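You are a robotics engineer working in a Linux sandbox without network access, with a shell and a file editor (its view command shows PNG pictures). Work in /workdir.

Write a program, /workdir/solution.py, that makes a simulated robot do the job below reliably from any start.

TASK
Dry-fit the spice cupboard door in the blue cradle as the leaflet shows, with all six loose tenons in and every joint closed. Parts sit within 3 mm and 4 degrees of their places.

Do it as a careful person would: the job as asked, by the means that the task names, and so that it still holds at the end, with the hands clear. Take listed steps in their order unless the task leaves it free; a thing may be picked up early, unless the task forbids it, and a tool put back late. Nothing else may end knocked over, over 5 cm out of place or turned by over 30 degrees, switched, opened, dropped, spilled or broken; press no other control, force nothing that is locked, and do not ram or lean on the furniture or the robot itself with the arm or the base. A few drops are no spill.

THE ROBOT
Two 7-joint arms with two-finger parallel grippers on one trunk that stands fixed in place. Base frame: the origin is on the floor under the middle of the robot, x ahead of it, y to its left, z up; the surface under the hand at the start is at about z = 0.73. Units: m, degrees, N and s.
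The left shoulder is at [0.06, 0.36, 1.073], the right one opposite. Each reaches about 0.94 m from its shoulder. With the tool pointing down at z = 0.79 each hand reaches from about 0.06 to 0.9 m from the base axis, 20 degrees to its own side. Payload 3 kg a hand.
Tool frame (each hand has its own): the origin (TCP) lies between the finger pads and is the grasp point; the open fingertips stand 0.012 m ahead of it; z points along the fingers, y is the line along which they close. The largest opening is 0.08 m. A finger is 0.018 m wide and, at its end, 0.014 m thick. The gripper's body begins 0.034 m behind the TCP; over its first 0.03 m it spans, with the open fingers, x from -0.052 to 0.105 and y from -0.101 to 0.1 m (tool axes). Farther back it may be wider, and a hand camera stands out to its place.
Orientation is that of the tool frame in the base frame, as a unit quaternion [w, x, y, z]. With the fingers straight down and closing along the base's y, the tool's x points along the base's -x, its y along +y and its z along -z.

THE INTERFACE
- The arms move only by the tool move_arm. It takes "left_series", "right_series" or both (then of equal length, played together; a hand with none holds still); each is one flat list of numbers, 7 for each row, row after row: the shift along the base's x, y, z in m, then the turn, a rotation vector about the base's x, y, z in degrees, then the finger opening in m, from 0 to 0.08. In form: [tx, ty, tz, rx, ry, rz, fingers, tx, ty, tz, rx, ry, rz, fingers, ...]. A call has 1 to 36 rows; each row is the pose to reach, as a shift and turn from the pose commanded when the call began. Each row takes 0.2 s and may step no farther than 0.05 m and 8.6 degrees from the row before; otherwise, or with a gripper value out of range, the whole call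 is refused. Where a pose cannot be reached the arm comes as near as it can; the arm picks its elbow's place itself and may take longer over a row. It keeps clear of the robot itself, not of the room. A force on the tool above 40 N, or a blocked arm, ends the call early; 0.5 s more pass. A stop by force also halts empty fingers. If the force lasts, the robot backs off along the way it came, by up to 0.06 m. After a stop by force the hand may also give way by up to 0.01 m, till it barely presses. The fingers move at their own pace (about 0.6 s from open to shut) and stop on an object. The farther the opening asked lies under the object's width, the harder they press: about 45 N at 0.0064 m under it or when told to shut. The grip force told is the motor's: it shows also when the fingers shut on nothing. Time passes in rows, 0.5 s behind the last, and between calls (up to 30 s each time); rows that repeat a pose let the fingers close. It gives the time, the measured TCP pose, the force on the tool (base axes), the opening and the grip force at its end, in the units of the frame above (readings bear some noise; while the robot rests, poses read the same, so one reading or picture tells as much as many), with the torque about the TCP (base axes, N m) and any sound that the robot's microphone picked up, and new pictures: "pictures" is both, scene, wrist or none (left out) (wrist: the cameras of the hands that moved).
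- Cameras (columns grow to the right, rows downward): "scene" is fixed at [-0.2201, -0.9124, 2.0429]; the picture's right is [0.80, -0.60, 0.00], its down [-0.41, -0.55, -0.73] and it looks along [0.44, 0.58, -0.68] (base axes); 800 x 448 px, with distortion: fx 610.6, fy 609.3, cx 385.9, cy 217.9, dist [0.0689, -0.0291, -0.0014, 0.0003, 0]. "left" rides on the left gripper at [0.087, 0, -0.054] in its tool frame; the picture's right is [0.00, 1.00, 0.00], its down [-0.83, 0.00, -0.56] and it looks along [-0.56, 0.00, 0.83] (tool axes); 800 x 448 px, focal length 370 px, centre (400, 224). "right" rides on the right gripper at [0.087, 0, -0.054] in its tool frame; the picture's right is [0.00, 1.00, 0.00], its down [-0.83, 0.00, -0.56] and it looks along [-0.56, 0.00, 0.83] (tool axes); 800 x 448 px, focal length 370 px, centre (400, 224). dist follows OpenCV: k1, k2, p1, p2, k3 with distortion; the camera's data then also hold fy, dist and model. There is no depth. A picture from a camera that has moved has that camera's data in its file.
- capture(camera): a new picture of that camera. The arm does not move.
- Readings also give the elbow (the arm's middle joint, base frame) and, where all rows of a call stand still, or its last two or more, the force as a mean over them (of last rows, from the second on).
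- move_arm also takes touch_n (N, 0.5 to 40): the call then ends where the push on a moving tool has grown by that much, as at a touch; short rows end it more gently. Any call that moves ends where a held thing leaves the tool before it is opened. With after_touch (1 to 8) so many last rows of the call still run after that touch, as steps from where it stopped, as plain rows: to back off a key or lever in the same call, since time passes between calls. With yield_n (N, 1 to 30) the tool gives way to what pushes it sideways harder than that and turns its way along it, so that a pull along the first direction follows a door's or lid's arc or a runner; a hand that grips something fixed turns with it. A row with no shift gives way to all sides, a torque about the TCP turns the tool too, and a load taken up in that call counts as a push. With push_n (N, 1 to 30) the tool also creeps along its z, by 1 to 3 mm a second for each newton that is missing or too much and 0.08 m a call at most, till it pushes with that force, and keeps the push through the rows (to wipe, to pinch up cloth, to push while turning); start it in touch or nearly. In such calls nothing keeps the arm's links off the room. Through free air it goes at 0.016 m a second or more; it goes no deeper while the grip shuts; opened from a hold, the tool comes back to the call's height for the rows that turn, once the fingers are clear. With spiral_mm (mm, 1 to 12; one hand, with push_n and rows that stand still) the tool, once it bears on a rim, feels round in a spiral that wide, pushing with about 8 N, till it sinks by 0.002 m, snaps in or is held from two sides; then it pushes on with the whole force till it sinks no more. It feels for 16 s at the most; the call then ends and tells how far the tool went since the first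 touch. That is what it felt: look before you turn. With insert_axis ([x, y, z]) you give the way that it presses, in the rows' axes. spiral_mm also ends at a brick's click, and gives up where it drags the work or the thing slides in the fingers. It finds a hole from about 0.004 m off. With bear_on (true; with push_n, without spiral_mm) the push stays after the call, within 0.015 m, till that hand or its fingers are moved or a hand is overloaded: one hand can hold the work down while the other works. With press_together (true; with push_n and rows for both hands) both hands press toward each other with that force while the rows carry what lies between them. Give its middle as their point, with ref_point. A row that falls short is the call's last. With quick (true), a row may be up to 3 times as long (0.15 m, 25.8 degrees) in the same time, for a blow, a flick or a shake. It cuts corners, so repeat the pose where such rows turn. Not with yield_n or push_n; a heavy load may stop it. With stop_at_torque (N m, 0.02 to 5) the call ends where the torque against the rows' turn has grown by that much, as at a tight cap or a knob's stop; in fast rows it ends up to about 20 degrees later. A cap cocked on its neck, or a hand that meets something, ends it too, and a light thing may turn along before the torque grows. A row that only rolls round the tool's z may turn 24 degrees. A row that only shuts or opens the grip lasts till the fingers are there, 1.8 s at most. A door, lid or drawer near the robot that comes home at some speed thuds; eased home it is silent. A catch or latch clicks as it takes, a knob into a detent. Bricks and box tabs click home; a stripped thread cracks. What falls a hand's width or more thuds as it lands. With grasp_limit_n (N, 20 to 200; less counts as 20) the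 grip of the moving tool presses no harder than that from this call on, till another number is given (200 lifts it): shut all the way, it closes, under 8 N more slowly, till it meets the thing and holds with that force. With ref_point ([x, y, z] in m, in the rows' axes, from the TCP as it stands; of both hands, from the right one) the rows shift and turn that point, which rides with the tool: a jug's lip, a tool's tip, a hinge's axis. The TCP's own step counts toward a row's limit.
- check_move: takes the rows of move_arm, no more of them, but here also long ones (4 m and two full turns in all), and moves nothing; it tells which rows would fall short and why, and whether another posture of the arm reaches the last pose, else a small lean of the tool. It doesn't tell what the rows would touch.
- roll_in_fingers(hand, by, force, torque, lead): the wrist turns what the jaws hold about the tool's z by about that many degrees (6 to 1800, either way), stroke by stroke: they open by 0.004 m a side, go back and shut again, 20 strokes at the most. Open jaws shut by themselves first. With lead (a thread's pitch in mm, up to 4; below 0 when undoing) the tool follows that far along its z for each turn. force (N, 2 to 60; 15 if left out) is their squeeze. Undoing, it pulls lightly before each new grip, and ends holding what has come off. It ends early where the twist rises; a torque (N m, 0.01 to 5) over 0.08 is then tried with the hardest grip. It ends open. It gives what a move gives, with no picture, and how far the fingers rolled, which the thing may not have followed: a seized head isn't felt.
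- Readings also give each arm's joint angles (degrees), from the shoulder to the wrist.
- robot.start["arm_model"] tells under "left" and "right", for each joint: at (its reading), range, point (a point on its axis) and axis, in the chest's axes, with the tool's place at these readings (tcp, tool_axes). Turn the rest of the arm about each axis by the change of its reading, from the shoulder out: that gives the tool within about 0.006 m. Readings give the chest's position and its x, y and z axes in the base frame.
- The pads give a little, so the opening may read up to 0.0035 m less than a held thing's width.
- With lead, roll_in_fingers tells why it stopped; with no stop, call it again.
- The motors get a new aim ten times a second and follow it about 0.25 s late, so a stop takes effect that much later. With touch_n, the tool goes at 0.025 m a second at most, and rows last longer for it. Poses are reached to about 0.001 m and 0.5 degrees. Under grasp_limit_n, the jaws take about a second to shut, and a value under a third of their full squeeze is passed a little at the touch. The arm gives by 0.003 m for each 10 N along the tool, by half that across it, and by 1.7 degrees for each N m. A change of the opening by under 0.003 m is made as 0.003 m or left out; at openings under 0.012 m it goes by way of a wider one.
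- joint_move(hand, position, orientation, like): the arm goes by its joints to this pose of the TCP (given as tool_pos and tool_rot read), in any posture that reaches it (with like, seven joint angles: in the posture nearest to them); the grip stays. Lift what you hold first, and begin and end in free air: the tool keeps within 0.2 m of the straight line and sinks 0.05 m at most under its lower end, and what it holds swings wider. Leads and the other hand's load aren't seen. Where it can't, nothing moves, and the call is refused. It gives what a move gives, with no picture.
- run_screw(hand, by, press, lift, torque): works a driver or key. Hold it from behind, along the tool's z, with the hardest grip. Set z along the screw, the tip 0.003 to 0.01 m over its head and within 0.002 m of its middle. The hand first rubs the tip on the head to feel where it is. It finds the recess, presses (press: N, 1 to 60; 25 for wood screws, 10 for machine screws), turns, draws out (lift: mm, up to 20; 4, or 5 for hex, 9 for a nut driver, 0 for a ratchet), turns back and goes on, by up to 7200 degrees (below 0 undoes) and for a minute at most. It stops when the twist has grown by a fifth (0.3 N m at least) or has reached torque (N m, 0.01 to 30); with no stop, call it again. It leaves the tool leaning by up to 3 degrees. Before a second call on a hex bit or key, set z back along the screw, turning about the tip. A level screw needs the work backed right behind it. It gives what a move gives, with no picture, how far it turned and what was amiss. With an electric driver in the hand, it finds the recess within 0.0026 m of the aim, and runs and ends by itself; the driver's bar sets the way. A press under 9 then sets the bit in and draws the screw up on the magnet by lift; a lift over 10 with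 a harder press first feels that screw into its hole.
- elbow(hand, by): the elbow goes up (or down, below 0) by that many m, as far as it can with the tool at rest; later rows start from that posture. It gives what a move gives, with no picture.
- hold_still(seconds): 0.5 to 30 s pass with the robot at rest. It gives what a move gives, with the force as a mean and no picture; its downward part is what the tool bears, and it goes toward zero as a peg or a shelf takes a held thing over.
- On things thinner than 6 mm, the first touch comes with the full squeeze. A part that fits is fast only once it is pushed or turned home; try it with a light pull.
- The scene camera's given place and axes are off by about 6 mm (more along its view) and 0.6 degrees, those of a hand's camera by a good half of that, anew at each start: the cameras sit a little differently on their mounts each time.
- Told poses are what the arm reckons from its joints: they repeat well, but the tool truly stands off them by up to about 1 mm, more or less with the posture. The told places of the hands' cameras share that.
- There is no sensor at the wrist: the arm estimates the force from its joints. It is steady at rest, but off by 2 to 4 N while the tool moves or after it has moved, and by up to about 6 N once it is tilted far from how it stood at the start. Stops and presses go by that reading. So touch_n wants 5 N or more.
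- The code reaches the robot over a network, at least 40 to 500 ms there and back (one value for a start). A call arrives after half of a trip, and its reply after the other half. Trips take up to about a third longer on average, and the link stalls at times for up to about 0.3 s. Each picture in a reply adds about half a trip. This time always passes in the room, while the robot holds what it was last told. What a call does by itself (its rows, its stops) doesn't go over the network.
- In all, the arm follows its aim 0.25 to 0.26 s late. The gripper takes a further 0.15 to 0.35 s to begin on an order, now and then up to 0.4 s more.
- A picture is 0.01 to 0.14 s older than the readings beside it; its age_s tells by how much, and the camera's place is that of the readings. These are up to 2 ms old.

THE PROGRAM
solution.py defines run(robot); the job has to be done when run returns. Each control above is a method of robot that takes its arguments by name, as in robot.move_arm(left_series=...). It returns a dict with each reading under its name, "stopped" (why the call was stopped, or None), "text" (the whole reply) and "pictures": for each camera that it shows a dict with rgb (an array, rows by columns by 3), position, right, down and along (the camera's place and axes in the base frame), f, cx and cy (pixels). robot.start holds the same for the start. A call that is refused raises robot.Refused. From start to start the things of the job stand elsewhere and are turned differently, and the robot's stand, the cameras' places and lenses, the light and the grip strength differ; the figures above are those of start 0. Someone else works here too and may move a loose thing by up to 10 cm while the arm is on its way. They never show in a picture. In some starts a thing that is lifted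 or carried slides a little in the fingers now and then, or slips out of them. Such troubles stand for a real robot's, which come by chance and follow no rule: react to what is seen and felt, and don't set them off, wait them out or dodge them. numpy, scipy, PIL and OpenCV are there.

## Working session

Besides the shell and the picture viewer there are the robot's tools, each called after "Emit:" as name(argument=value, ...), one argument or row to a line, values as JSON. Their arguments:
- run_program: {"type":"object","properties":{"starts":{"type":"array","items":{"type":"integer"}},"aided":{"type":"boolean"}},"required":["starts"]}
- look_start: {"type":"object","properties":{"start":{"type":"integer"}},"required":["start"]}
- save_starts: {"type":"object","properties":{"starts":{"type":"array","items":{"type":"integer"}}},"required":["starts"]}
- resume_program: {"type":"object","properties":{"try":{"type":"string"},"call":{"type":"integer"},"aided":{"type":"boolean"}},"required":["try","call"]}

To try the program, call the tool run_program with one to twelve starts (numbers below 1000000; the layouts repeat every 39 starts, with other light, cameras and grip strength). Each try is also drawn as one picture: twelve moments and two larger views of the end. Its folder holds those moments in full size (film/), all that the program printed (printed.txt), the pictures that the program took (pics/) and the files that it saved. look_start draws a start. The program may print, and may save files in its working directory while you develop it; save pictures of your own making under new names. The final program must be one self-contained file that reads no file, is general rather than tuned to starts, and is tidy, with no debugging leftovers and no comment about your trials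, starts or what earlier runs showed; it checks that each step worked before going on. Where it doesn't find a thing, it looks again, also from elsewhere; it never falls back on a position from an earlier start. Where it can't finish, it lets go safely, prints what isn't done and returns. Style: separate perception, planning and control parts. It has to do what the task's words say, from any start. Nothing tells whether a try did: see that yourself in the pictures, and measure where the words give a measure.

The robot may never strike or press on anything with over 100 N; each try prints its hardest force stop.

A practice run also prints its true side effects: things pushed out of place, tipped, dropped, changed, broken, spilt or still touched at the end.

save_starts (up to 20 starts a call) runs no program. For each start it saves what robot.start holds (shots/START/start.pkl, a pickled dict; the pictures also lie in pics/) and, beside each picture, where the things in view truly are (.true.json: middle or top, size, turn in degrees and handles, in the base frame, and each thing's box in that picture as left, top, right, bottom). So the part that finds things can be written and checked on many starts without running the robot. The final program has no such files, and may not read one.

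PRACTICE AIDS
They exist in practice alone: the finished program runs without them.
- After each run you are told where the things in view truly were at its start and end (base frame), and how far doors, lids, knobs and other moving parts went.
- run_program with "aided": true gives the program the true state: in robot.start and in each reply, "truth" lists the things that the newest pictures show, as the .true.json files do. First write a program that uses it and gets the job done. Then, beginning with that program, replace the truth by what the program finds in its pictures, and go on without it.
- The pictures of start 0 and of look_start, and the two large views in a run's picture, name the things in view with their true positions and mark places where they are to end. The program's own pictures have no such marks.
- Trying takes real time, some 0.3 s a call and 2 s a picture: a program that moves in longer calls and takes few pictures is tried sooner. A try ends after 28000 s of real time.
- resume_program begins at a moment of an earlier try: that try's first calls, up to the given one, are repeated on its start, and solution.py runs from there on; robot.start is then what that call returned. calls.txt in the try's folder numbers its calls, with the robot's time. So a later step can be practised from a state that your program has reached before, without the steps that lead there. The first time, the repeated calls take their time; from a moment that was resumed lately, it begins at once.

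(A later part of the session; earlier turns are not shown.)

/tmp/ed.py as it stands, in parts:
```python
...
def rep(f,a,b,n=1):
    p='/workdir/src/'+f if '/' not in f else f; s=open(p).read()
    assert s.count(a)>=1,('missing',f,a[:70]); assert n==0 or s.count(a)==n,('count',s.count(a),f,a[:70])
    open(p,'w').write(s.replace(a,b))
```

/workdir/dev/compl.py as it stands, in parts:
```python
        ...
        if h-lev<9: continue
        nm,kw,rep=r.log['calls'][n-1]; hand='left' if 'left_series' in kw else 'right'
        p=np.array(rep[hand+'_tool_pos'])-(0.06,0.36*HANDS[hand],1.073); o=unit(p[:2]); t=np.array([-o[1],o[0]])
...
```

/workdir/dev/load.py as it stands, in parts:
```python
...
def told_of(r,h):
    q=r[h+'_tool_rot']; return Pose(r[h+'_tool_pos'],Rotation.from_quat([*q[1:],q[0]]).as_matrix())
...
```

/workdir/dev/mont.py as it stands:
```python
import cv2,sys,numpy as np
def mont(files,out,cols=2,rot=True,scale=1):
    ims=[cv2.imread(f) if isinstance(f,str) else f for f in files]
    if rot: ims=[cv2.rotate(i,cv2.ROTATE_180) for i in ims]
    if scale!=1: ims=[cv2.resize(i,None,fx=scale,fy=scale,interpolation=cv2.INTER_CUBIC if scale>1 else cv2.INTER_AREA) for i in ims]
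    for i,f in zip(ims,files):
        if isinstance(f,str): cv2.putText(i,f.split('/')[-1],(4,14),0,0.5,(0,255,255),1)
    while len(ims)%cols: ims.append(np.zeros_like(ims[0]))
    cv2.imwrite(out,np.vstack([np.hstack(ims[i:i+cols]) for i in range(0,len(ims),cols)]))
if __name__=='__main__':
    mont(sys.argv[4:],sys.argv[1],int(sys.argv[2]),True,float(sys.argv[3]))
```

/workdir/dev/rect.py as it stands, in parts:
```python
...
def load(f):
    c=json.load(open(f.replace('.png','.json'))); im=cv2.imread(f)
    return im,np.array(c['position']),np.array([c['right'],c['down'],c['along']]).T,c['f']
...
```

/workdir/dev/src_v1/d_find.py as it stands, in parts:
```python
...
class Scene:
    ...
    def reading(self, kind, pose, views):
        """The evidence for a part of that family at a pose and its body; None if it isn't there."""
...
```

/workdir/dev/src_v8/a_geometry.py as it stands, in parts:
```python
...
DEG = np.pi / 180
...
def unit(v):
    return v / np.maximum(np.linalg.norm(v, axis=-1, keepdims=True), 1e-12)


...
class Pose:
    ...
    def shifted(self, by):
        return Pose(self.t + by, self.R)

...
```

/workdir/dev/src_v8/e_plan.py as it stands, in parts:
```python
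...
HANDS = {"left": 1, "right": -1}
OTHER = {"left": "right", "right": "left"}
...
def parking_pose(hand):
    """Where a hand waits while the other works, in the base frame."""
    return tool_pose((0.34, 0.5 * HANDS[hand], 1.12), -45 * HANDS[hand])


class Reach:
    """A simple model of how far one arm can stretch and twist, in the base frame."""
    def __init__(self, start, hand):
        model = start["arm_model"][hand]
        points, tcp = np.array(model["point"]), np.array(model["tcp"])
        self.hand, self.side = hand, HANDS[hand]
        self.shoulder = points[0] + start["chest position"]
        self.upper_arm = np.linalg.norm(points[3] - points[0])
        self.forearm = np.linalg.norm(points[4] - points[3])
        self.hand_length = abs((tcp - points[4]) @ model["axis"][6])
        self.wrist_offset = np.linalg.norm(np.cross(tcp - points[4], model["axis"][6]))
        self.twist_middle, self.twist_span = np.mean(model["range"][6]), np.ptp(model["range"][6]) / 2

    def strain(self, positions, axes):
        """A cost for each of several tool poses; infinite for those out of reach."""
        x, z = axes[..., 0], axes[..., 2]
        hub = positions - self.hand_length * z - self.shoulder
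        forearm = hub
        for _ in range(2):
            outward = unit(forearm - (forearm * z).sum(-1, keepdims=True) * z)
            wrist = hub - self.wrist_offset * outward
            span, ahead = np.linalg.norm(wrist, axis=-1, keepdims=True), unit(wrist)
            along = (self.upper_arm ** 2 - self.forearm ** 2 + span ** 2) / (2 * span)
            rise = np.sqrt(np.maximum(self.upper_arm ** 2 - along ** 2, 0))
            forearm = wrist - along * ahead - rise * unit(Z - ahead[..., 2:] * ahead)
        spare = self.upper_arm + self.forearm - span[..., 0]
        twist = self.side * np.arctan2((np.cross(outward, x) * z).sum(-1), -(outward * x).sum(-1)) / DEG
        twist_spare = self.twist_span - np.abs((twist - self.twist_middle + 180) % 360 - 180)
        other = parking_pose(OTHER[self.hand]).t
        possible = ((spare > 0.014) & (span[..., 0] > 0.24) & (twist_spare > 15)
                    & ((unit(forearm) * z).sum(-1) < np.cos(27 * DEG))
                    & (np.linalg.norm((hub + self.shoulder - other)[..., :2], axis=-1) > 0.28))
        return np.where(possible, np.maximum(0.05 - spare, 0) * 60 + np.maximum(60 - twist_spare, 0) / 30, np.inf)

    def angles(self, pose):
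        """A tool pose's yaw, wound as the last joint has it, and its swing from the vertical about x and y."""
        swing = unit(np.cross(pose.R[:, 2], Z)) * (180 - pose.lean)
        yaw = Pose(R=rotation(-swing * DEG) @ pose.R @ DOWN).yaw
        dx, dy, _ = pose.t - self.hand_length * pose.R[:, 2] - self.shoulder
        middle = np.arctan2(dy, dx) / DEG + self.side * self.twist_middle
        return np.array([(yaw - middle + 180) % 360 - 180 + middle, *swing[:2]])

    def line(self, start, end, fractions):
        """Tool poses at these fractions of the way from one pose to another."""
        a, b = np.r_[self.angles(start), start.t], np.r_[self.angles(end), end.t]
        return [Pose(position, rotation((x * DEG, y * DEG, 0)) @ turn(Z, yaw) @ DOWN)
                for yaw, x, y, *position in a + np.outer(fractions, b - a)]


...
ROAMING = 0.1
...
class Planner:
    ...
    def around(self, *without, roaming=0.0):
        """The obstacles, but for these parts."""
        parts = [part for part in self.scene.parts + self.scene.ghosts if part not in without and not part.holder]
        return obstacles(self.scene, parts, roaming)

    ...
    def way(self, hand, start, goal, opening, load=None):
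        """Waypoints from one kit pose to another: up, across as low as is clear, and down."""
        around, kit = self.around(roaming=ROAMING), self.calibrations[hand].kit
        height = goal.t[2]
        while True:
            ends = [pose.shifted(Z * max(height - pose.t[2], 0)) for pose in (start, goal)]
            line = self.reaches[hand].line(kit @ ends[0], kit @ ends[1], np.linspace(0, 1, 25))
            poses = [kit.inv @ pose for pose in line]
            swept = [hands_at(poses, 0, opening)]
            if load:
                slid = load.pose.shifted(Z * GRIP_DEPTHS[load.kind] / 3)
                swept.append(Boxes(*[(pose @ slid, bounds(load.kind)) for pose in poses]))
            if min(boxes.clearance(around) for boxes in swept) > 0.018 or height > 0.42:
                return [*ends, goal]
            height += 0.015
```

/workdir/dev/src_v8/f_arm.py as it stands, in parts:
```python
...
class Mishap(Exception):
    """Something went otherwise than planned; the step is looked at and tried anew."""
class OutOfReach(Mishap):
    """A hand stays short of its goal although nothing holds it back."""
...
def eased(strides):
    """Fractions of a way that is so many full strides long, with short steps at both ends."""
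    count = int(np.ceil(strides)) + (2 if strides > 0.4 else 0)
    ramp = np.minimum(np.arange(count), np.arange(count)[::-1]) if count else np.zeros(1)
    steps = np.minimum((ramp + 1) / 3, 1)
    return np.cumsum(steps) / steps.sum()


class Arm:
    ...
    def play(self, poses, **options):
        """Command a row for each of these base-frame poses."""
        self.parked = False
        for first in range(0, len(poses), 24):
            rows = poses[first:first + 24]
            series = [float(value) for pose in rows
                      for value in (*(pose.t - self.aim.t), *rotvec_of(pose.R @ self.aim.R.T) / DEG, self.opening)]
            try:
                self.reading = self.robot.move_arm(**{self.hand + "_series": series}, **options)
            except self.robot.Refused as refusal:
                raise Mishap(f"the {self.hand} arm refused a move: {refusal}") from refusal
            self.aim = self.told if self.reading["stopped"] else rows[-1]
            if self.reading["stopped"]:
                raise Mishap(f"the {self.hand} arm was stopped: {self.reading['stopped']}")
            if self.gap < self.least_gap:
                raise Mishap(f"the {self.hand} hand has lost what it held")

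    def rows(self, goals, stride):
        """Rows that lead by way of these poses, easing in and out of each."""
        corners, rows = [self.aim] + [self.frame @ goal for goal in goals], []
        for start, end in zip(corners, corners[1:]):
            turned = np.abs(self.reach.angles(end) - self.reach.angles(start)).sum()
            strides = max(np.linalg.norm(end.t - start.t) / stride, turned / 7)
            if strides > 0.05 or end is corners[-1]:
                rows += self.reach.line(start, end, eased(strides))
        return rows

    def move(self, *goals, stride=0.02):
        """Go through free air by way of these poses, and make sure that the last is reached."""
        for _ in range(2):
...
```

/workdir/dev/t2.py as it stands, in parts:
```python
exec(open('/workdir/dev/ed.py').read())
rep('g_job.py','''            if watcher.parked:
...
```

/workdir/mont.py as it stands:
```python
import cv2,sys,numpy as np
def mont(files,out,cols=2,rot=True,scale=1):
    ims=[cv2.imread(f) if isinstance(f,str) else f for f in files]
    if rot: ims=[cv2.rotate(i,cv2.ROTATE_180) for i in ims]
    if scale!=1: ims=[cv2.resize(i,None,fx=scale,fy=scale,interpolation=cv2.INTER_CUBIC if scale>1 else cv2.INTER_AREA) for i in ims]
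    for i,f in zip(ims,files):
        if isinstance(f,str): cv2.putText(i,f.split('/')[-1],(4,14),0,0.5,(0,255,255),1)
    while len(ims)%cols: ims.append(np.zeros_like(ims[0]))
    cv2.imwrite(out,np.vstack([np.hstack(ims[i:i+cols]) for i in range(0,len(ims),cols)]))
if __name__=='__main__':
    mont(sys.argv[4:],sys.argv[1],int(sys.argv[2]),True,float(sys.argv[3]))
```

```bash
cd /workdir; cat dev/tail.py; cat dev/bare.py; cat dev/plantest.py; cat dev/calls.py; cat dev/resbare.py
```

```text
# ---- development logging ----
import pickle, time, traceback
np.set_printoptions(precision=1, suppress=True, linewidth=200)
_LOG = {"calls": [], "looks": []}
_T0 = time.time()
_NAMES = {"bottom stile": "grooved stile", "top stile": "grooved stile", "end rail": "end rail", "twin rail": "twin groove rail",
          "tenon": "loose tenon", "panel": "painted door panel"}
def _out(*a):
    with open("log.txt", "a") as f: print("%3d" % len(_LOG["calls"]), *a, file=f)
def _strip(r):
    r = dict(r); r["pictures"] = {k: {a: b for a, b in v.items() if a != "rgb"} for k, v in r.get("pictures", {}).items()}
    return r
_SEEN = []
def _track(r):
    for t in r.get("truth", []) if r.get("pictures") else []:
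        if "centre" not in t or "tilt" not in t: continue
        c = np.array(t["centre"]); same = [s for s in _SEEN if s["name"] == t["name"]]
        if not any(np.linalg.norm(c - s["centre"]) < 0.004 and abs(s["tilt"] - t["tilt"]) < 4 for s in same):
            near = min(np.linalg.norm(c - r[h + "_tool_pos"]) for h in HANDS)
            if same and len(_LOG["calls"]) and near > 0.085 and _LOG.get("origin") is not None and np.linalg.norm((c - _LOG["origin"]) * (1, 0, 0)) > 0.004:
                _out("   truth new:", t["name"], (c - _LOG["origin"]) * 1000, t["yaw"], t["tilt"])
            _SEEN.append(t)
class _Robot:
    def __init__(self, robot):
        self._r, self.start, self.Refused, self.last = robot, robot.start, robot.Refused, robot.start
        _LOG["start"] = _strip(robot.start); _track(robot.start)
    def __getattr__(self, name):
        def call(**kw):
            r = self.last = getattr(self._r, name)(**kw)
            _LOG["calls"].append((name, kw, _strip(r)))
            _track(r)
            extra = r["text"].split("chest axes")[-1].split("\n", 1)[1:] 
            extra = [l for l in (extra[0].split("\n") if extra else []) if l and "truth" not in l and not l.startswith(("pictures", "picture", "stops so far"))]
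            if r.get("stopped") or extra or r.get("sound"): _out("   !!", r.get("stopped"), r.get("sound"), str(extra)[:400])
            return r
        return call
def _truth(robot, kind, pose, kit, ever=False):
    T = [t for t in (_SEEN if ever else robot.last.get("truth", [])) if t["name"] == _NAMES.get(kind)]
    if not T or _LOG.get("origin") is None: return ""
    p = pose.t + _LOG["origin"]
    t = min(T, key=lambda t: np.linalg.norm(np.array(t["centre"]) - p))
    d = (p - t["centre"]) * 1000
    return "" if np.linalg.norm(d) > 120 else " err%s yaw%+.0f tilt%d" % (d, (pose.yaw - t["yaw"] + 90) % 180 - 90, t["tilt"] % 180)
def _p(pose): return (pose.t.copy(), pose.R.copy())
def _wrap(cls, name):
    def deco(f):
        old = getattr(cls, name); setattr(cls, name, lambda *a, **k: f(old, *a, **k))
    return deco
@_wrap(Arm, "look")
def _(old, arm):
    v = old(arm); v.call = len(_LOG["calls"])
    for t in arm.robot.last.get("truth", []):
        if t["name"] == "door cradle": _LOG["origin"] = np.array([*t["centre"][:2], 0.739])
    return v
@_wrap(Job, "observe")
def _(old, job, arm, *a, **k):
    parts = list(job.scene.parts); before = {p: p.pose for p in parts}
    focus = [p for p in parts if p.holder or (not p.holder and np.any(p.doubt > 0.45 * p.play) and np.linalg.norm((p.pose.t - arm.tool.t)[:2]) < 0.05)]
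    state = lambda: [(p.kind, _p(p.pose), p.play.copy(), p.holder and (p.holder.hand, _p(p.holder.tool), _p(p.as_put)), p in focus, p.doubt.copy()) for p in parts]
    rec = {"before": state(), "hand": arm.hand, "mount": _p(arm.calibration.mount), "kit": _p(arm.calibration.kit)}
    view, ev = old(job, arm, *a, **k)
    rec.update(call=view.call, after=state(), arm_error=_p(view.arm_error), evidence=[(ev[p].points, ev[p].agreeing) if p in ev else None for p in parts]); _LOG["looks"].append(rec)
    s = "look %s tcp%s arm%s kit %d/%.2f" % (arm.hand[0], view.tool.t * 1000, view.arm_error.t * 1000, ev[job.scene.kit].points, ev[job.scene.kit].share)
    for p in dict.fromkeys(focus):
        if p not in ev or not ev[p].points: continue
        pose = p.place
        moved = (p.as_put if p.holder else before[p]).step_to(p.pose) / spread(1, 1)
        s += "\n        %s%s%s %d/%.2f at%s moved%s%s" % ("SLID " if p.holder and abs(moved[2]) > 1.5 else "", "HELD " if p.holder else "", p.kind, ev[p].points, ev[p].share, pose.t * 1000, moved, _truth(arm.robot, p.kind, pose, arm.calibration.kit))
    low = ["%s(%d,%d) %d/%.2f" % (p.kind, *(p.pose.t[:2] * 1000), e.points, e.share) for p, e in ev.items() if p not in focus and e.points >= 20 and e.share < 0.5]
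    _out(s + ("\n        low: " + ", ".join(low) if low else ""))
    return view, ev
@_wrap(Scene, "calibrate")
def _(old, scene, views):
    e = old(scene, views); c = views[0].calibration
    _out("calibrated", views[0].hand, len(views), "views %d/%.2f" % (e.points, e.share), "mount", c.told_mount.step_to(c.mount) / spread(1, 1), "kit", c.kit.t * 1000, rotvec_of(c.kit.R) / DEG,
         "arm mean", np.mean([v.arm_error.t for v in views], axis=0) * 1000, "sd", np.std([v.arm_error.t for v in views], axis=0) * 1000)
    return e
@_wrap(Scene, "search")
def _(old, scene, views, *a, **k):
    n = len(scene.parts); t = time.time(); want = list(scene.missing)
    _LOG.setdefault("searches", []).append({"calls": [v.call for v in views], "errors": [_p(v.arm_error) for v in views], "parts": [(p.kind, _p(p.pose), p.play) for p in scene.parts], "missing": want, "args": a[:1], "leaflet": _p(scene.leaflet.pose)})
    found = old(scene, views, *a, **k)
    if want: _out("search", len(views), "views %.0fs" % (time.time() - t), [(p.kind, np.round(p.pose.t * 1000).tolist(), round(p.pose.yaw), round(p.pose.lean), _truth(_ROBOT[0], p.kind, p.pose, None, True)) for p in scene.parts[n:]], "missing", scene.missing)
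    return found
@_wrap(Job, "slide")
def _(old, job, arm, d):
    _out("=== NOTE drag", d.part.kind, "at", d.part.pose.t * 1000, "by", d.shift * 1000, d.hand, "from", (d.part.pose @ d.start).t * 1000, "tool", Rotation.from_matrix((d.part.pose @ d.start).R @ DOWN).as_euler("ZYX", degrees=True))
    return old(job, arm, d)
@_wrap(Job, "pick")
def _(old, job, arm, t):
    e = Rotation.from_matrix((t.part.pose @ t.grasp.pose).R @ DOWN).as_euler("ZYX", degrees=True)
    _out("=== %s at %s -> %s %s by %s tool %s grasp %s open %.0f/%.0f/%.0f cost %.1f  clock %s real %.0f" % (t.part.kind, t.part.pose.t * 1000, t.seat.name, t.seat.pose.t * 1000, t.hand, e, t.grasp.pose.t * 1000, t.opening * 1000, t.grasp.span * 1000, t.grasp.width * 1000, t.cost, arm.robot.last["clock"], time.time() - _T0))
    return old(job, arm, t)
@_wrap(Job, "hand_over")
def _(old, job, arm, t):
    _out("NOTE hand over", t.part.kind, "to", t.onward.seat.name, "at", t.seat.pose.t * 1000, "axes", (t.seat.pose @ t.grasp.pose).R[:, 2], (t.seat.pose @ t.onward.grasp.pose).R[:, 2])
    return old(job, arm, t)
@_wrap(Scene, "catch")
def _(old, scene, part, view, *a):
    before = part.pose; e = old(scene, part, view, *a)
    _out("   catch", part.kind, "%d/%.2f" % (e.points, e.share), "moved", before.step_to(part.pose) / spread(1, 1), _truth(_ROBOT[0], part.kind, part.place, None)); return e
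@_wrap(Planner, "next_move")
def _(old, pl, seats, loose):
    t0 = time.time(); t = old(pl, seats, loose)
    if t is None or time.time() - t0 > 8: _out("NOTE planning %.0fs" % (time.time() - t0), "none" if t is None else "")
    _LOG.setdefault("plans", []).append({"call": len(_LOG["calls"]), "parts": [(p.kind, _p(p.pose), p.play, p in loose) for p in pl.scene.parts], "seats": [s.name for s in seats], "kits": {h: _p(c.kit) for h, c in pl.calibrations.items()}, "leaflet": _p(pl.scene.leaflet.pose)})
    return t
@_wrap(Arm, "push")
def _(old, arm, pose, *levels, **k):
    r = old(arm, pose, *levels, **k); _out("   push %.1f -> %.1f off %s F%s" % (levels[-1] * 1000, r * 1000, (arm.tool.t - pose.t)[:2] * 1000, arm.reading[arm.hand + "_contact_force"]), "at", pose.t[:2] * 1000); return r
@_wrap(Job, "press")
def _(old, job, arm, seat, *a):
    r = old(job, arm, seat, *a); _out("PRESSED", seat.name, "proud %.1f" % (r * 1000)); return r
@_wrap(Arm, "grip")
def _(old, arm, opening):
    r = old(arm, opening); _out("   grip %.0f gap %.1f force %s" % (opening * 1000, arm.gap * 1000, arm.reading[arm.hand + "_finger_force"])); return r
@_wrap(Mishap, "__init__")
def _(old, self, *a):
    _out("MISHAP", *a); old(self, *a)
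@_wrap(Impasse, "__init__")
def _(old, self, *a):
    _out("NOTE impasse", *a); old(self, *a)
@_wrap(Arm, "untwist")
def _(old, arm):
    j = np.round(arm.reading[arm.hand + "_joint angles"]); old(arm)
    if abs(arm.reading[arm.hand + "_joint angles"][2]) > 5 or abs(j[2]) > 40: _out("untwist", arm.hand, j, "->", np.round(arm.reading[arm.hand + "_joint angles"]), (arm.told.t - parking_pose(arm.hand).t) * 1000)
@_wrap(Job, "recover")
def _(old, job):
    t = job.part
    _out("NOTE recover", t and t.kind, "held" if t and t.holder else "", [(a.hand[0], (a.tool.t * 1000).round(), round(a.gap * 1000, 1)) for a in job.arms.values() if not a.parked], "clock", _ROBOT[0].last["clock"])
    return old(job)
_ROBOT = []
_DROPS = {}
#DROPS#
_PICKS = [0]
@_wrap(Job, "travel")
def _(old, job, arm, goal, load=None):
    if load and _DROPS:
        _PICKS[0] += 1
        key = (load.kind, sum(1 for s in job.seats if s.part))
        share = _DROPS.pop(key, None) or _DROPS.pop(key[1], None)
        if share:
            arm.frame = arm.calibration.kit
            rows = arm.rows(job.planner.way(arm.hand, arm.tool, goal, max(arm.opening, arm.gap), load), 0.035)
            share = share if share < 1 else np.random.default_rng(int(abs(_ROBOT[0].start["left_tool_pos"][0]) * 1e6) + _PICKS[0]).uniform(0.1, 0.7)
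            n = max(int(len(rows) * share), 1)
            arm.play(rows[:n]); _out("NOTE test drop", load.kind, "at", load.place.t * 1000)
            arm.grip(arm.gap + 0.012); arm.grip(0); raise Mishap("test drop")
    return old(job, arm, goal, load)
@_wrap(Job, "drop_end")
def _(old, job, arm, seat):
    _out("NOTE hanging end"); r = old(job, arm, seat); _out("NOTE dropped", r); return r
@_wrap(Job, "check_square")
def _(old, job, seat, tenon):
    recheck = Scene.recheck
    def spy(scene, part, views):
        e = recheck(scene, part, views)
        _LOG.setdefault("squares", []).append({"calls": [v.call for v in views], "errors": [_p(v.arm_error) for v in views], "parts": [(p.kind, _p(p.pose), p.play) for p in scene.parts], "index": scene.parts.index(part), "seat": seat.name})
        _out("SQUARE", seat.name, len(views), "views %d/%.2f" % (e.points, e.share), [v.hand[0] + "%d" % (np.linalg.norm(v.camera.t - part.pose.t) * 1000) for v in views]); return e
    Scene.recheck = spy
    try: old(job, seat, tenon)
    finally: Scene.recheck = recheck
_run = run
def run(robot):
    try:
        _ROBOT.append(_Robot(robot)); _run(_ROBOT[0])
    except Exception:
        traceback.print_exc(); _out(traceback.format_exc())
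    finally:
        _out("end real %.0f" % (time.time() - _T0), "clock", _ROBOT[0].last["clock"]); pickle.dump(_LOG, open("log.pkl", "wb"))
_STOP = 99
#STOP#
@_wrap(Job, "advance")
def _(old, job):
    if sum(1 for s in job.seats if s.part) >= _STOP: raise Impasse("enough for this test")
    return old(job)
# views of a run that kept no log: calibrated anew from its survey pictures
exec(open('/workdir/dev/load.py').read())
class Bare:
    def __init__(s,name,origin):
        s.dir=glob.glob(f'/workdir/runs/{name}*')[0]; st=start_of(0); s.scene=Scene()
        s.cal={h:Calibration(told_of(st,h).inv@camera_pose(st['pictures'][h])) for h in HANDS}
        s.files={int(f.split('/')[-1].split('_')[0]):f for f in glob.glob(s.dir+'/pics/*.png') if '/000_' not in f}
        order=sorted(s.files)
        for h in HANDS:
            s.cal[h].start_from(Pose(origin))
            own=[n for n in order[1:14] if h in s.files[n] and json.load(open(s.files[n][:-3]+'json'))['position'][2]>1.07]
            e=s.scene.calibrate([s.view(n) for n in own]); print(h,own,e.points,round(e.share,2))
    def view(s,n,gap=0.08):
        f=s.files[n]; h='left' if 'left' in f.split('/')[-1] else 'right'
        p=dict(json.load(open(f[:-3]+'json')),rgb=cv2.imread(f)[...,::-1])
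        return View(p,h,camera_pose(p)@s.cal[h].told_mount.inv,gap,s.cal[h])
exec(open('/workdir/dev/load.py').read())
def layout(s):
    org,T=truth_of(s); st=start_of(s); sc=Scene(); sc.missing=[]
    for t in T:
        p=upright(*(np.array(t.get('centre',[0,0,0]))-org),t.get('yaw',0))
        if 'rail' in t['name']: sc.parts.append(Body(KIND[t['name']],p,STANDING))
        if t['name']=='grooved stile' and t['tilt']<90: [b for b in sc.parts if b.kind=='bottom stile'][0].pose=p
    L=pickle.load(open('/workdir/dev/leaflets.pkl','rb'))[s]
    if 0<L[0][1]: sc.leaflet.pose=Pose(*L)@LEAFLET_LEAN
    cal={h:Calibration(Pose()) for h in HANDS}
    for c in cal.values(): c.kit=Pose(org)
    return org,sc,Planner(sc,{h:Reach(st,h) for h in HANDS},cal)
def simulate(org,sc,pl):
    loose=list(sc.parts); out=[]; ok=True; extra=0
    for step in leaflet_steps():
        for n in range(10):
            seats=[x for x in step if x.part is None]
            if not seats: break
            t=pl.next_move(seats,loose)
            if t is None: out.append('FAIL '+seats[0].name); return False,out,extra
            g=t.grasp.pose; e=Rotation.from_matrix(g.R@DOWN).as_euler('ZYX',degrees=True)
            tag=t.hand[0].upper()+('e' if t.grasp.width>0.03 else '')+('%+d'%round(e[1]) if abs(e[1])>1 else '')+('@%d'%round(g.t[0]*1000) if abs(g.t[0])>0.001 else '')+('~' if abs(t.grasp.approach.t[1])>1e-3 else '')+('n' if t.opening-t.grasp.width<0.02 else '')
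            if t.seat in step: t.seat.part=t.part; loose.remove(t.part)
            else: tag='[%s %s>(%d,%d)]'%(tag,t.part.kind[:3],*(t.seat.pose.t[:2]*1000)); extra+=1
            t.part.pose=t.seat.pose; out.append(tag)
        else: out.append('LOOP'); return False,out,extra
        out.append('|')
    return True,out,extra
if __name__=='__main__':
  for s in map(int,sys.argv[1:]) if len(sys.argv)>1 else range(39):
    t0=time.time(); org,sc,pl=layout(s); ok,out,_=simulate(org,sc,pl)
    print(s,org[:2],' '.join(out),'%.0fs'%(time.time()-t0),flush=True)
import sys,pickle,glob
for r in sys.argv[1:]:
    d=glob.glob('/workdir/runs/'+r+'*')[0]
    try: log=pickle.load(open(d+'/log.pkl','rb'))
    except Exception as e: print(r,'no log'); continue
    print(r,[p['call'] for p in log['plans']])
# resbare.py RUN START "x,y" NFILLED "racked kinds" : state of a log-less run, with the rest missing and searched for
import base64,zlib
exec(open('/workdir/dev/bare.py').read())
name,start,xy,filled,racked=sys.argv[1:6]
o=np.array([*eval(xy),0.739]); b=Bare(name,o)
seats=[s for st in leaflet_steps() for s in st]; parts=[(s.kind,(s.pose.t,s.pose.R),SEATED[s.kind],False) for s in seats[:int(filled)]]
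parts+=[(k,(p.t,p.R),RACKED.get(k,STANDING),True) for k,p in RACK_PLACES if k in racked.split(',')]
sc=b.scene; V=[b.view(n) for n in sorted(b.files)[1:12]]
for v in V: sc.locate(v)
sc.leaflet.pose=find_leaflet(V) or sc.leaflet.pose
st=start_of(int(start))
state={'plan':{'parts':parts,'kits':{h:(c.kit.t,c.kit.R) for h,c in b.cal.items()},'leaflet':(sc.leaflet.pose.t,sc.leaflet.pose.R)},'mounts':{h:(c.mount.t,c.mount.R) for h,c in b.cal.items()},
       'start':{k:v for k,v in st.items() if k not in('truth','text')},'origin':o}
for p in state['start']['pictures'].values(): p.pop('rgb',None)
src=open('/workdir/dev/mkresume.py').read(); body=src.split("write('''")[1].split("'''%")[0]
open('/workdir/dev/res_tail.txt','w').write(body%base64.b64encode(zlib.compress(pickle.dumps(state))))
```

View /workdir/v/041_wrist.png

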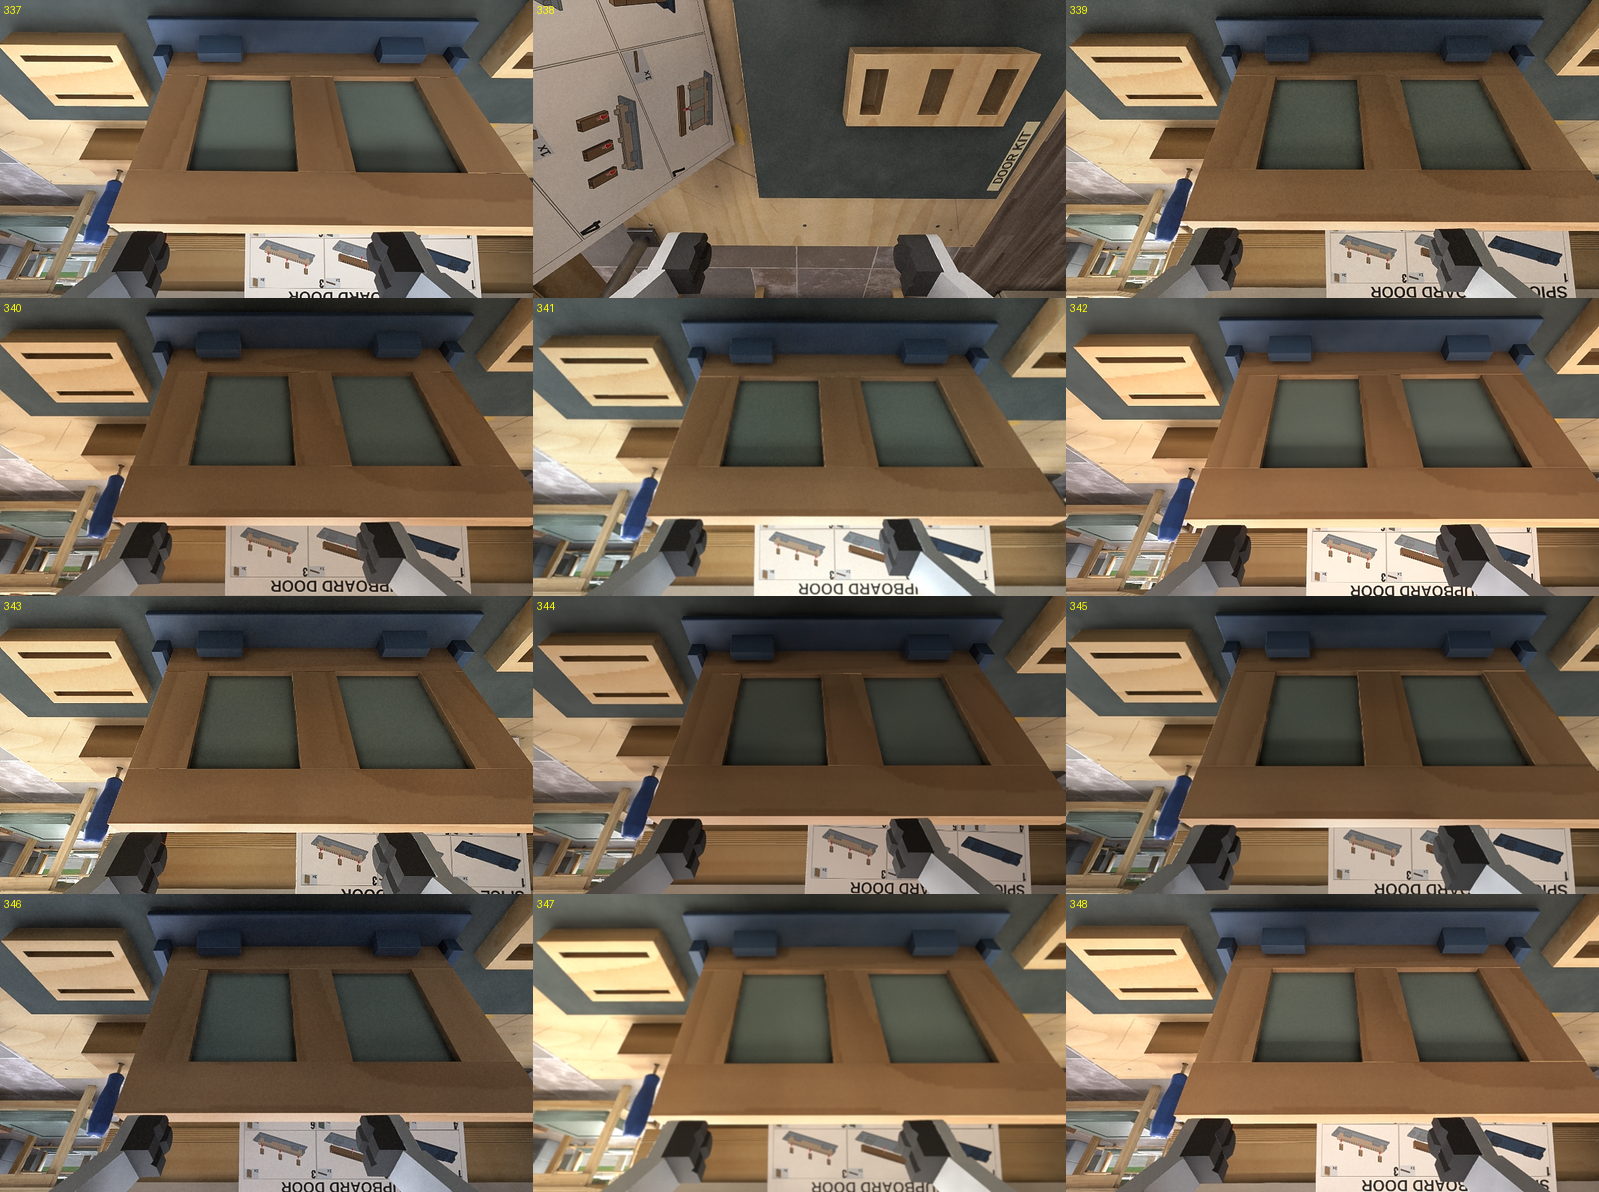

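```bash
cd /workdir; export OMP_NUM_THREADS=1 OPENBLAS_NUM_THREADS=1; cat > dev/oor.py <<'E'
import sys,pickle,glob,re
exec(open('/workdir/dev/load.py').read())
def spare(r,pose):
    z=pose.R[:,2]; hub=pose.t-r.hand_length*z-r.shoulder; fore=hub
    for _ in range(2):
        o=unit(fore-(fore@z)*z); w=hub-r.wrist_offset*o; s=np.linalg.norm(w); a=unit(w); al=(r.upper_arm**2-r.forearm**2+s*s)/(2*s); fore=w-al*a-np.sqrt(max(r.upper_arm**2-al*al,0))*unit(Z-a[2]*a)
    return (r.upper_arm+r.forearm-s)*1000
n=0
for d in sorted(glob.glob('/workdir/runs/*/log.pkl')):
    try: L=pickle.load(open(d,'rb'))
    except Exception: continue
    if 'arm_model' not in L['start']: continue
    R={h:Reach(L['start'],h) for h in HANDS}
    prev=L['start']
    for i,(name,kw,r) in enumerate(L['calls']):
        if 'out of reach' in r['text']:
            h='left' if 'left_series' in kw else 'right'
            t=[l for l in r['text'].split('\n') if 'out of reach' in l][0]
            S=np.reshape(kw[h+'_series'],(-1,7)); p0=told_of(prev,h); p1=told_of(r,h)
            k=np.argmin(np.linalg.norm(S[:,:3]-(p1.t-p0.t),axis=1))
            print(d.split('/')[-2],i,h[0],'row~%d/%d'%(k+1,len(S)),'left %.0f'%(1000*np.linalg.norm(S[-1,:3]-(p1.t-p0.t))),'spare %.0f'%spare(R[h],p1),'f%.0f'%(S[0,6]*1000),t[:150] if n<6 else re.sub(r'.*out of reach','',t)[:70]); n+=1
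        prev=r
E
python3 dev/oor.py
```

```text
013_start105 52 l row~18/24 left 170 spare 0 f30 left hand out of reach, approached as far as the arm can: row 18 (row 18: the arm is stretched; short by 0.006 m and 0.0 degrees)
014_start113 199 l row~6/24 left 361 spare -0 f0 left hand out of reach, approached as far as the arm can: row 7 (row 7: the arm is stretched; short by 0.016 m and 0.0 degrees)
014_start116 390 l row~18/24 left 168 spare 1 f30 left hand out of reach, approached as far as the arm can: row 19 (row 19: the arm is stretched; short by 0.017 m and 1.0 degrees)
014_start116 395 l row~6/24 left 425 spare 1 f80 left hand out of reach, approached as far as the arm can: row 7 (row 7: joint 3 at its end (1 is at the shoulder); short by 0.028 m and 0.0 degrees)
016_start119 188 l row~1/7 left 119 spare 1 f0 left hand out of reach, approached as far as the arm can: row 1 (row 1: the arm is stretched; short by 0.01 m and 0.0 degrees)
017_start121 282 l row~9/24 left 71 spare 1 f30 left hand out of reach, approached as far as the arm can: row 10 (row 10: the arm is stretched; short by 0.004 m and 3.0 degrees)
017_start121 290 l row~11/24 left 26 spare 1 f80 , approached as far as the arm can: row 12 (row 12: the arm is stretch
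017_start121 291 l row~1/18 left 31 spare 1 f80 , approached as far as the arm can: row 1 (row 1: the arm is stretched
017_start121 292 l row~1/24 left 44 spare 1 f80 , approached as far as the arm can: row 2 (row 2: the arm is stretched
017_start121 293 l row~1/7 left 11 spare -0 f80 , approached as far as the arm can: row 1 (row 1: the arm is stretched
017_start121 295 l row~2/24 left 18 spare 0 f80 , approached as far as the arm can: row 2 (row 2: the arm is stretched
017_start121 296 l row~1/14 left 9 spare 0 f80 , approached as far as the arm can: row 1 (row 1: the arm is stretched
017_start121 297 l row~1/24 left 17 spare 0 f80 , approached as far as the arm can: row 2 (row 2: the arm is stretched
017_start121 298 l row~1/13 left 9 spare 1 f80 , approached as far as the arm can: row 1 (row 1: the arm is stretched
017_start121 300 l row~1/24 left 40 spare -0 f30 , approached as far as the arm can: row 2 (row 2: the arm is stretched
017_start121 301 l row~3/24 left 37 spare 0 f30 , approached as far as the arm can: row 3 (row 3: the arm is stretched
017_start121 303 l row~3/24 left 36 spare 0 f30 , approached as far as the arm can: row 3 (row 3: the arm is stretched
017_start121 304 l row~14/24 left 16 spare -0 f30 , approached as far as the arm can: row 14 (row 14: the arm is stretch
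017_start121 306 l row~1/6 left 57 spare 0 f42 , approached as far as the arm can: row 2 (row 2: the arm is stretched
017_start121 307 l row~1/5 left 51 spare -0 f42 , approached as far as the arm can: row 2 (row 2: the arm is stretched
017_start121 308 l row~1/24 left 190 spare 1 f80 , approached as far as the arm can: row 2 (row 2: the arm is stretched
017_start121 631 l row~8/19 left 254 spare 87 f30 , approached as far as the arm can: row 8 (row 8: joint 1 at its end (
017_start121 632 l row~1/8 left 253 spare 88 f30 , approached as far as the arm can: row 1 (row 1: joint 1 at its end (
017_start121 653 l row~19/24 left 127 spare 1 f30 , approached as far as the arm can: row 20 (row 20: the arm is stretch
017_start121 684 l row~19/24 left 127 spare -0 f30 , approached as far as the arm can: row 20 (row 20: the arm is stretch
018_start161 201 r row~20/24 left 134 spare 0 f70 , approached as far as the arm can: row 20 (row 20: the arm is stretch
018_start161 404 l row~11/17 left 101 spare 2 f40 , approached as far as the arm can: row 12 (row 12: the arm is stretch
018_start190 556 l row~22/24 left 17 spare 6 f80 , approached as far as the arm can: row 23 (row 23: joint 1 at its end
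018_start190 634 l row~21/24 left 44 spare 6 f80 , approached as far as the arm can: row 22 (row 22: joint 1 at its end
019_start190 433 l row~10/16 left 101 spare 1 f40 , approached as far as the arm can: row 11 (row 11: the arm is stretch
019_start197 283 l row~2/9 left 120 spare 0 f0 , approached as far as the arm can: row 3 (row 3: the arm is stretched
019_start198 340 r row~14/17 left 41 spare 353 f40 , approached as far as the arm can: row 15 (row 15: the arm would meet
019_start198 341 r row~1/3 left 41 spare 353 f40 , approached as far as the arm can: row 1 (row 1: the arm would meet t
019_start201 211 l row~3/21 left 681 spare 0 f40 , approached as far as the arm can: row 4 (row 4: the arm is stretched
019_start206 52 l row~18/24 left 169 spare 0 f30 , approached as far as the arm can: row 18 (row 18: the arm is stretch
022_start211 247 l row~21/24 left 44 spare 1 f80 , approached as far as the arm can: row 22 (row 22: the arm is stretch
022_start211 309 l row~21/24 left 40 spare 1 f80 , approached as far as the arm can: row 21 (row 21: the arm is stretch
022_start211 389 l row~21/24 left 44 spare 0 f80 , approached as far as the arm can: row 22 (row 22: the arm is stretch
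022_start211 452 l row~21/24 left 38 spare 0 f80 , approached as far as the arm can: row 22 (row 22: the arm is stretch
022_start211 500 l row~21/24 left 44 spare 0 f80 , approached as far as the arm can: row 22 (row 22: the arm is stretch
022_start211 563 l row~21/24 left 38 spare -0 f80 , approached as far as the arm can: row 22 (row 22: the arm is stretch
022_start213 183 l row~9/24 left 49 spare 0 f76 , approached as far as the arm can: row 10 (row 10: the arm is stretch
022_start213 184 l row~1/24 left 256 spare -0 f76 , approached as far as the arm can: row 1 (row 1: the arm is stretched
022_start213 186 l row~4/24 left 184 spare -0 f76 , approached as far as the arm can: row 4 (row 4: the arm is stretched
022_start213 195 r row~15/21 left 96 spare 0 f80 , approached as far as the arm can: row 16 (row 16: the arm is stretch
022_start217 387 l row~16/24 left 208 spare 0 f28 , approached as far as the arm can: row 17 (row 17: the arm is stretch
022_start218 197 l row~22/24 left 17 spare -0 f80 , approached as far as the arm can: row 22 (row 22: the arm is stretch
022_start218 356 l row~17/24 left 43 spare 69 f0 , approached as far as the arm can: row 18 (row 18: joint 1 at its end
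022_start218 358 l row~2/7 left 33 spare 84 f0 , approached as far as the arm can: row 3 (row 3: joint 1 at its end (
022_start218 510 l row~22/24 left 17 spare 0 f80 , approached as far as the arm can: row 22 (row 22: the arm is stretch
022_start220 256 r row~15/21 left 98 spare 0 f80 , approached as far as the arm can: row 16 (row 16: the arm is stretch
022_start220 314 r row~15/21 left 98 spare 1 f80 , approached as far as the arm can: row 16 (row 16: the arm is stretch
022_start220 352 l row~21/24 left 38 spare 0 f80 , approached as far as the arm can: row 22 (row 22: the arm is stretch
022_start220 418 l row~3/4 left 7 spare 0 f60 , approached as far as the arm can: row 4 (row 4: the arm is stretched
022_start220 419 l row~1/1 left 6 spare 0 f60 , approached as far as the arm can: row 1 (row 1: the arm is stretched
022_start220 422 l row~2/21 left 746 spare 0 f72 , approached as far as the arm can: row 3 (row 3: the arm is stretched
022_start220 526 r row~15/21 left 97 spare 0 f80 , approached as far as the arm can: row 16 (row 16: the arm is stretch
022_start220 846 r row~15/21 left 97 spare 0 f80 , approached as far as the arm can: row 16 (row 16: the arm is stretch
027_start265 161 l row~19/24 left 19 spare 1 f0 , approached as far as the arm can: row 21 (row 21: the arm is stretch
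027_start265 162 l row~1/24 left 153 spare 1 f0 , approached as far as the arm can: row 1 (row 1: the arm is stretched
027_start265 163 l row~1/24 left 161 spare 1 f0 , approached as far as the arm can: row 2 (row 2: the arm is stretched
027_start268 329 r row~18/23 left 33 spare 37 f0 , approached as far as the arm can: row 19 (row 19: joint 1 at its end
027_start268 330 r row~1/3 left 33 spare 37 f0 , approached as far as the arm can: row 1 (row 1: joint 1 at its end (
028_start236 248 l row~1/7 left 120 spare 1 f0 , approached as far as the arm can: row 1 (row 1: the arm is stretched
035_start299 250 l row~6/24 left 359 spare 0 f0 , approached as far as the arm can: row 7 (row 7: the arm is stretched
```

```bash
cd /workdir; export OMP_NUM_THREADS=1 OPENBLAS_NUM_THREADS=1; grep -n "class Evidence" -A42 src/c_fit.py; cat > /tmp/e.py <<'E'
exec(open('/workdir/dev/ed.py').read())
rep('e_plan.py','''    def strain(self, positions, axes):
        """A cost for each of several tool poses; infinite for those out of reach."""
        x, z = axes[..., 0], axes[..., 2]
        hub = positions - self.hand_length * z - self.shoulder
        forearm = hub
        for _ in range(2):
''','''    def posture(self, positions, axes):
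        """For each of several tool poses: how much farther the arm could stretch, its twist and its wrist's bend."""
        x, z = axes[..., 0], axes[..., 2]
        forearm = hub = positions - self.hand_length * z - self.shoulder
        for _ in range(2):
''')
rep('e_plan.py','''        spare = self.upper_arm + self.forearm - span[..., 0]
        twist = self.side * np.arctan2((np.cross(outward, x) * z).sum(-1), -(outward * x).sum(-1)) / DEG
        twist_spare = self.twist_span - np.abs((twist - self.twist_middle + 180) % 360 - 180)
        other = parking_pose(OTHER[self.hand]).t
        possible = ((spare > 0.014) & (span[..., 0] > 0.24) & (twist_spare > 15)
                    & ((unit(forearm) * z).sum(-1) < np.cos(27 * DEG))
                    & (np.linalg.norm((hub + self.shoulder - other)[..., :2], axis=-1) > 0.28))
        return np.where(possible, np.maximum(0.05 - spare, 0) * 60 + np.maximum(60 - twist_spare, 0) / 30, np.inf)
''','''        twist = self.side * np.arctan2((np.cross(outward, x) * z).sum(-1), -(outward * x).sum(-1)) / DEG
        return self.length - span[..., 0], twist, np.arccos(np.clip((unit(forearm) * z).sum(-1), -1, 1)) / DEG

    def strain(self, positions, axes):
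        """A cost for each of several tool poses; infinite for those out of reach."""
        spare, twist, bend = self.posture(positions, axes)
        twist_spare = self.twist_span - np.abs((twist - self.twist_middle + 180) % 360 - 180)
        apart = positions - self.hand_length * axes[..., 2] - parking_pose(OTHER[self.hand]).t
        possible = ((spare > 0.014) & (self.length - spare > 0.24) & (twist_spare > 15) & (bend > 27)
                    & (np.linalg.norm(apart[..., :2], axis=-1) > 0.28))
        return np.where(possible, np.maximum(0.05 - spare, 0) * 60 + np.maximum(60 - twist_spare, 0) / 30, np.inf)

    def drawn_in(self, poses):
        """The poses of a way, drawn toward the shoulder where they would stretch the arm more than its ends do."""
        positions = np.array([pose.t for pose in poses])
        spare, _, _ = self.posture(positions, np.array([pose.R for pose in poses]))
        lacks = np.maximum(min(spare[0], spare[-1], 0.01) - spare, 0)
        inward = unit((self.shoulder - positions) * (1, 1, 0))
        return [pose.shifted(direction * 1.15 * lack) for pose, direction, lack in zip(poses, inward, lacks)]
''')
rep('e_plan.py','''        self.hand_length = abs(''','''        self.length = self.upper_arm + self.forearm
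        self.hand_length = abs(''')
rep('e_plan.py','''        around, kit = self.around(roaming=ROAMING), self.calibrations[hand].kit
        height = goal.t[2]
''','''        around, kit, reach = self.around(roaming=ROAMING), self.calibrations[hand].kit, self.reaches[hand]
        height = goal.t[2]
''')
rep('e_plan.py','''            line = self.reaches[hand].line(kit @ ends[0], kit @ ends[1], np.linspace(0, 1, 25))
            poses = [kit.inv @ pose for pose in line]
''','''            line = reach.line(kit @ ends[0], kit @ ends[1], np.linspace(0, 1, 25))
            poses = [kit.inv @ pose for pose in reach.drawn_in([kit @ start, *line, kit @ goal])[1:-1]]
''')
rep('f_arm.py','''            self.aim = self.told if self.reading["stopped"] else rows[-1]
            if self.reading["stopped"]:
                raise Mishap(f"the {self.hand} arm was stopped: {self.reading['stopped']}")
            if self.gap < self.least_gap:
                raise Mishap(f"the {self.hand} hand has lost what it held")
''','''            stopped, short = self.reading["stopped"], "out of reach" in self.reading["text"]
            self.aim = self.told if stopped or short else rows[-1]
            if stopped:
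                raise Mishap(f"the {self.hand} arm was stopped: {stopped}")
            if self.gap < self.least_gap:
                raise Mishap(f"the {self.hand} hand has lost what it held")
            if short:
                raise OutOfReach(f"the {self.hand} hand's way leads out of its reach")
''')
rep('f_arm.py','''        corners, rows = [self.aim] + [self.frame @ goal for goal in goals], []
''','''        corners, rows = [self.aim] + [self.frame @ goal for goal in goals], [self.aim]
''')
rep('f_arm.py','''                rows += self.reach.line(start, end, eased(strides))
        return rows
''','''                rows += self.reach.line(start, end, eased(strides))
        rows = self.reach.drawn_in(rows)
        longest = np.linalg.norm(np.diff([row.t for row in rows], axis=0), axis=1).max()
        return rows[1:] if longest < 0.0495 else self.rows(goals, 0.8 * stride)
''')
E
cat dev/ed.py; python3 /tmp/e.py; awk 'length>120' src/*.py; ./build.sh; cat dev/load.py | head -30
```

```text
292:class Evidence:
293-    """How many edge points of a body should show, and how many of them do."""
294-
295-    def __init__(self, points=0, agreeing=0):
296-        self.points, self.agreeing = int(points), int(agreeing)
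297-
298-    def __add__(self, other):
299-        return Evidence(self.points + other.points, self.agreeing + other.agreeing)
300-
301-    @property
302-    def share(self):
303-        return self.agreeing / max(self.points, 1)
304-
305-    @property
306-    def weight(self):
307-        return self.agreeing - 0.5 * self.points
308-
309-    @property
310-    def confirms(self):
311-        return self.points >= 12 and self.share >= 0.55
312-
313-    @property
314-    def proves(self):
315-        return self.points >= 40 and self.share >= 0.66
316-
317-    @property
318-    def denies(self):
319-        return self.points >= 30 and self.share < 0.35
320-
321-
322-def narrowing(blur):
323-    """Two rounds of ever smaller distances, in pixels, within which edges are matched."""
324-    return np.geomspace(blur, 1.2, 7), np.geomspace(1.2, 0.6, 5)
325-
326-
327-def fit_view(view, bodies, loose=(), others=(), calibrate=False, blur=2.5):
328-    """Adjust the view and those of the bodies that are `loose` till their edges match the picture.
329-
330-    `others` only hide edges. With `calibrate`, the camera's mount and the kit's place are
331-    adjusted as well. Returns the Evidence for each body.
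332-    """
333-    cal = view.calibration
334-    unknown = [(view, "arm_error")] + [(body, "pose") for body in loose]
import sys
def rep(f,a,b,n=1):
    p='/workdir/src/'+f if '/' not in f else f; s=open(p).read()
    assert s.count(a)>=1,('missing',f,a[:70]); assert n==0 or s.count(a)==n,('count',s.count(a),f,a[:70])
    open(p,'w').write(s.replace(a,b))
2816 solution.py
import types,sys,pickle,json,time,glob
sys.path.insert(0,'/workdir/dev')
for _f in sorted(glob.glob('/workdir/src/*.py')): exec(compile(open(_f).read(),_f,'exec'))
np.set_printoptions(precision=2,suppress=True,linewidth=170)
KIND={'grooved stile':'stile','end rail':'end rail','twin groove rail':'twin rail','loose tenon':'tenon','painted door panel':'panel'}
def start_of(s): return pickle.load(open(f'/workdir/shots/{s}/start.pkl','rb'))
def truth_of(s):
    seen={}
    for c in ('scene','left','right'):
        for t in json.load(open(f'/workdir/shots/{s}/pics/000_{c}.true.json'))['things']: seen[(t['name'],tuple(t.get('centre',t.get('top',[]))))]=t
    T=list(seen.values()); top=[t for t in T if t['name']=='grooved stile' and t['tilt']>170][0]
    return np.array([top['centre'][0]+0.12,top['centre'][1],0.739]),T
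def told_of(r,h):
    q=r[h+'_tool_rot']; return Pose(r[h+'_tool_pos'],Rotation.from_quat([*q[1:],q[0]]).as_matrix())
def draw(view,bodies,scale=1):
    s=Samples(view,bodies); s.search(3); m,t=s.match(0.8)
    im=cv2.resize(np.clip(view.image[...,::-1],0,255).astype('u1'),None,fx=scale,fy=scale,interpolation=cv2.INTER_CUBIC)
    for p,mm,tt in zip(s.pixels,m,t):
        cv2.circle(im,tuple(int(round(((v+0.5)*scale-0.5)*16)) for v in p),12 if scale==1 else 18,(0,255,0) if tt>0.5 and abs(mm)<1 else (0,0,255),-1,cv2.LINE_AA,4)
    return im
from mont import mont
class Run:
    def __init__(s,name):
        s.dir=glob.glob(f'/workdir/runs/{name}*')[0]; s.log=pickle.load(open(s.dir+'/log.pkl','rb')); s.looks={l['call']:l for l in s.log['looks']}
        st=s.log['start']; s.cal={h:Calibration(told_of(st,h).inv@camera_pose(st['pictures'][h])) for h in HANDS}
        s.origin=s.log.get('origin')
        F=sorted([f for f in glob.glob(s.dir+'/pics/*.png') if '/000_' not in f],key=lambda f:int(f.split('/')[-1].split('_')[0])); s.files=dict(zip(s.picture_calls(),F))
        for l in s.log['looks']: s.cal[l['hand']].mount=Pose(*l['mount']); s.cal[l['hand']].kit=Pose(*l['kit'])
    def reply(s,n): return s.log['calls'][n-1][2]
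    def picture_calls(s): return [i+1 for i,c in enumerate(s.log['calls']) if c[2]['pictures']]
```

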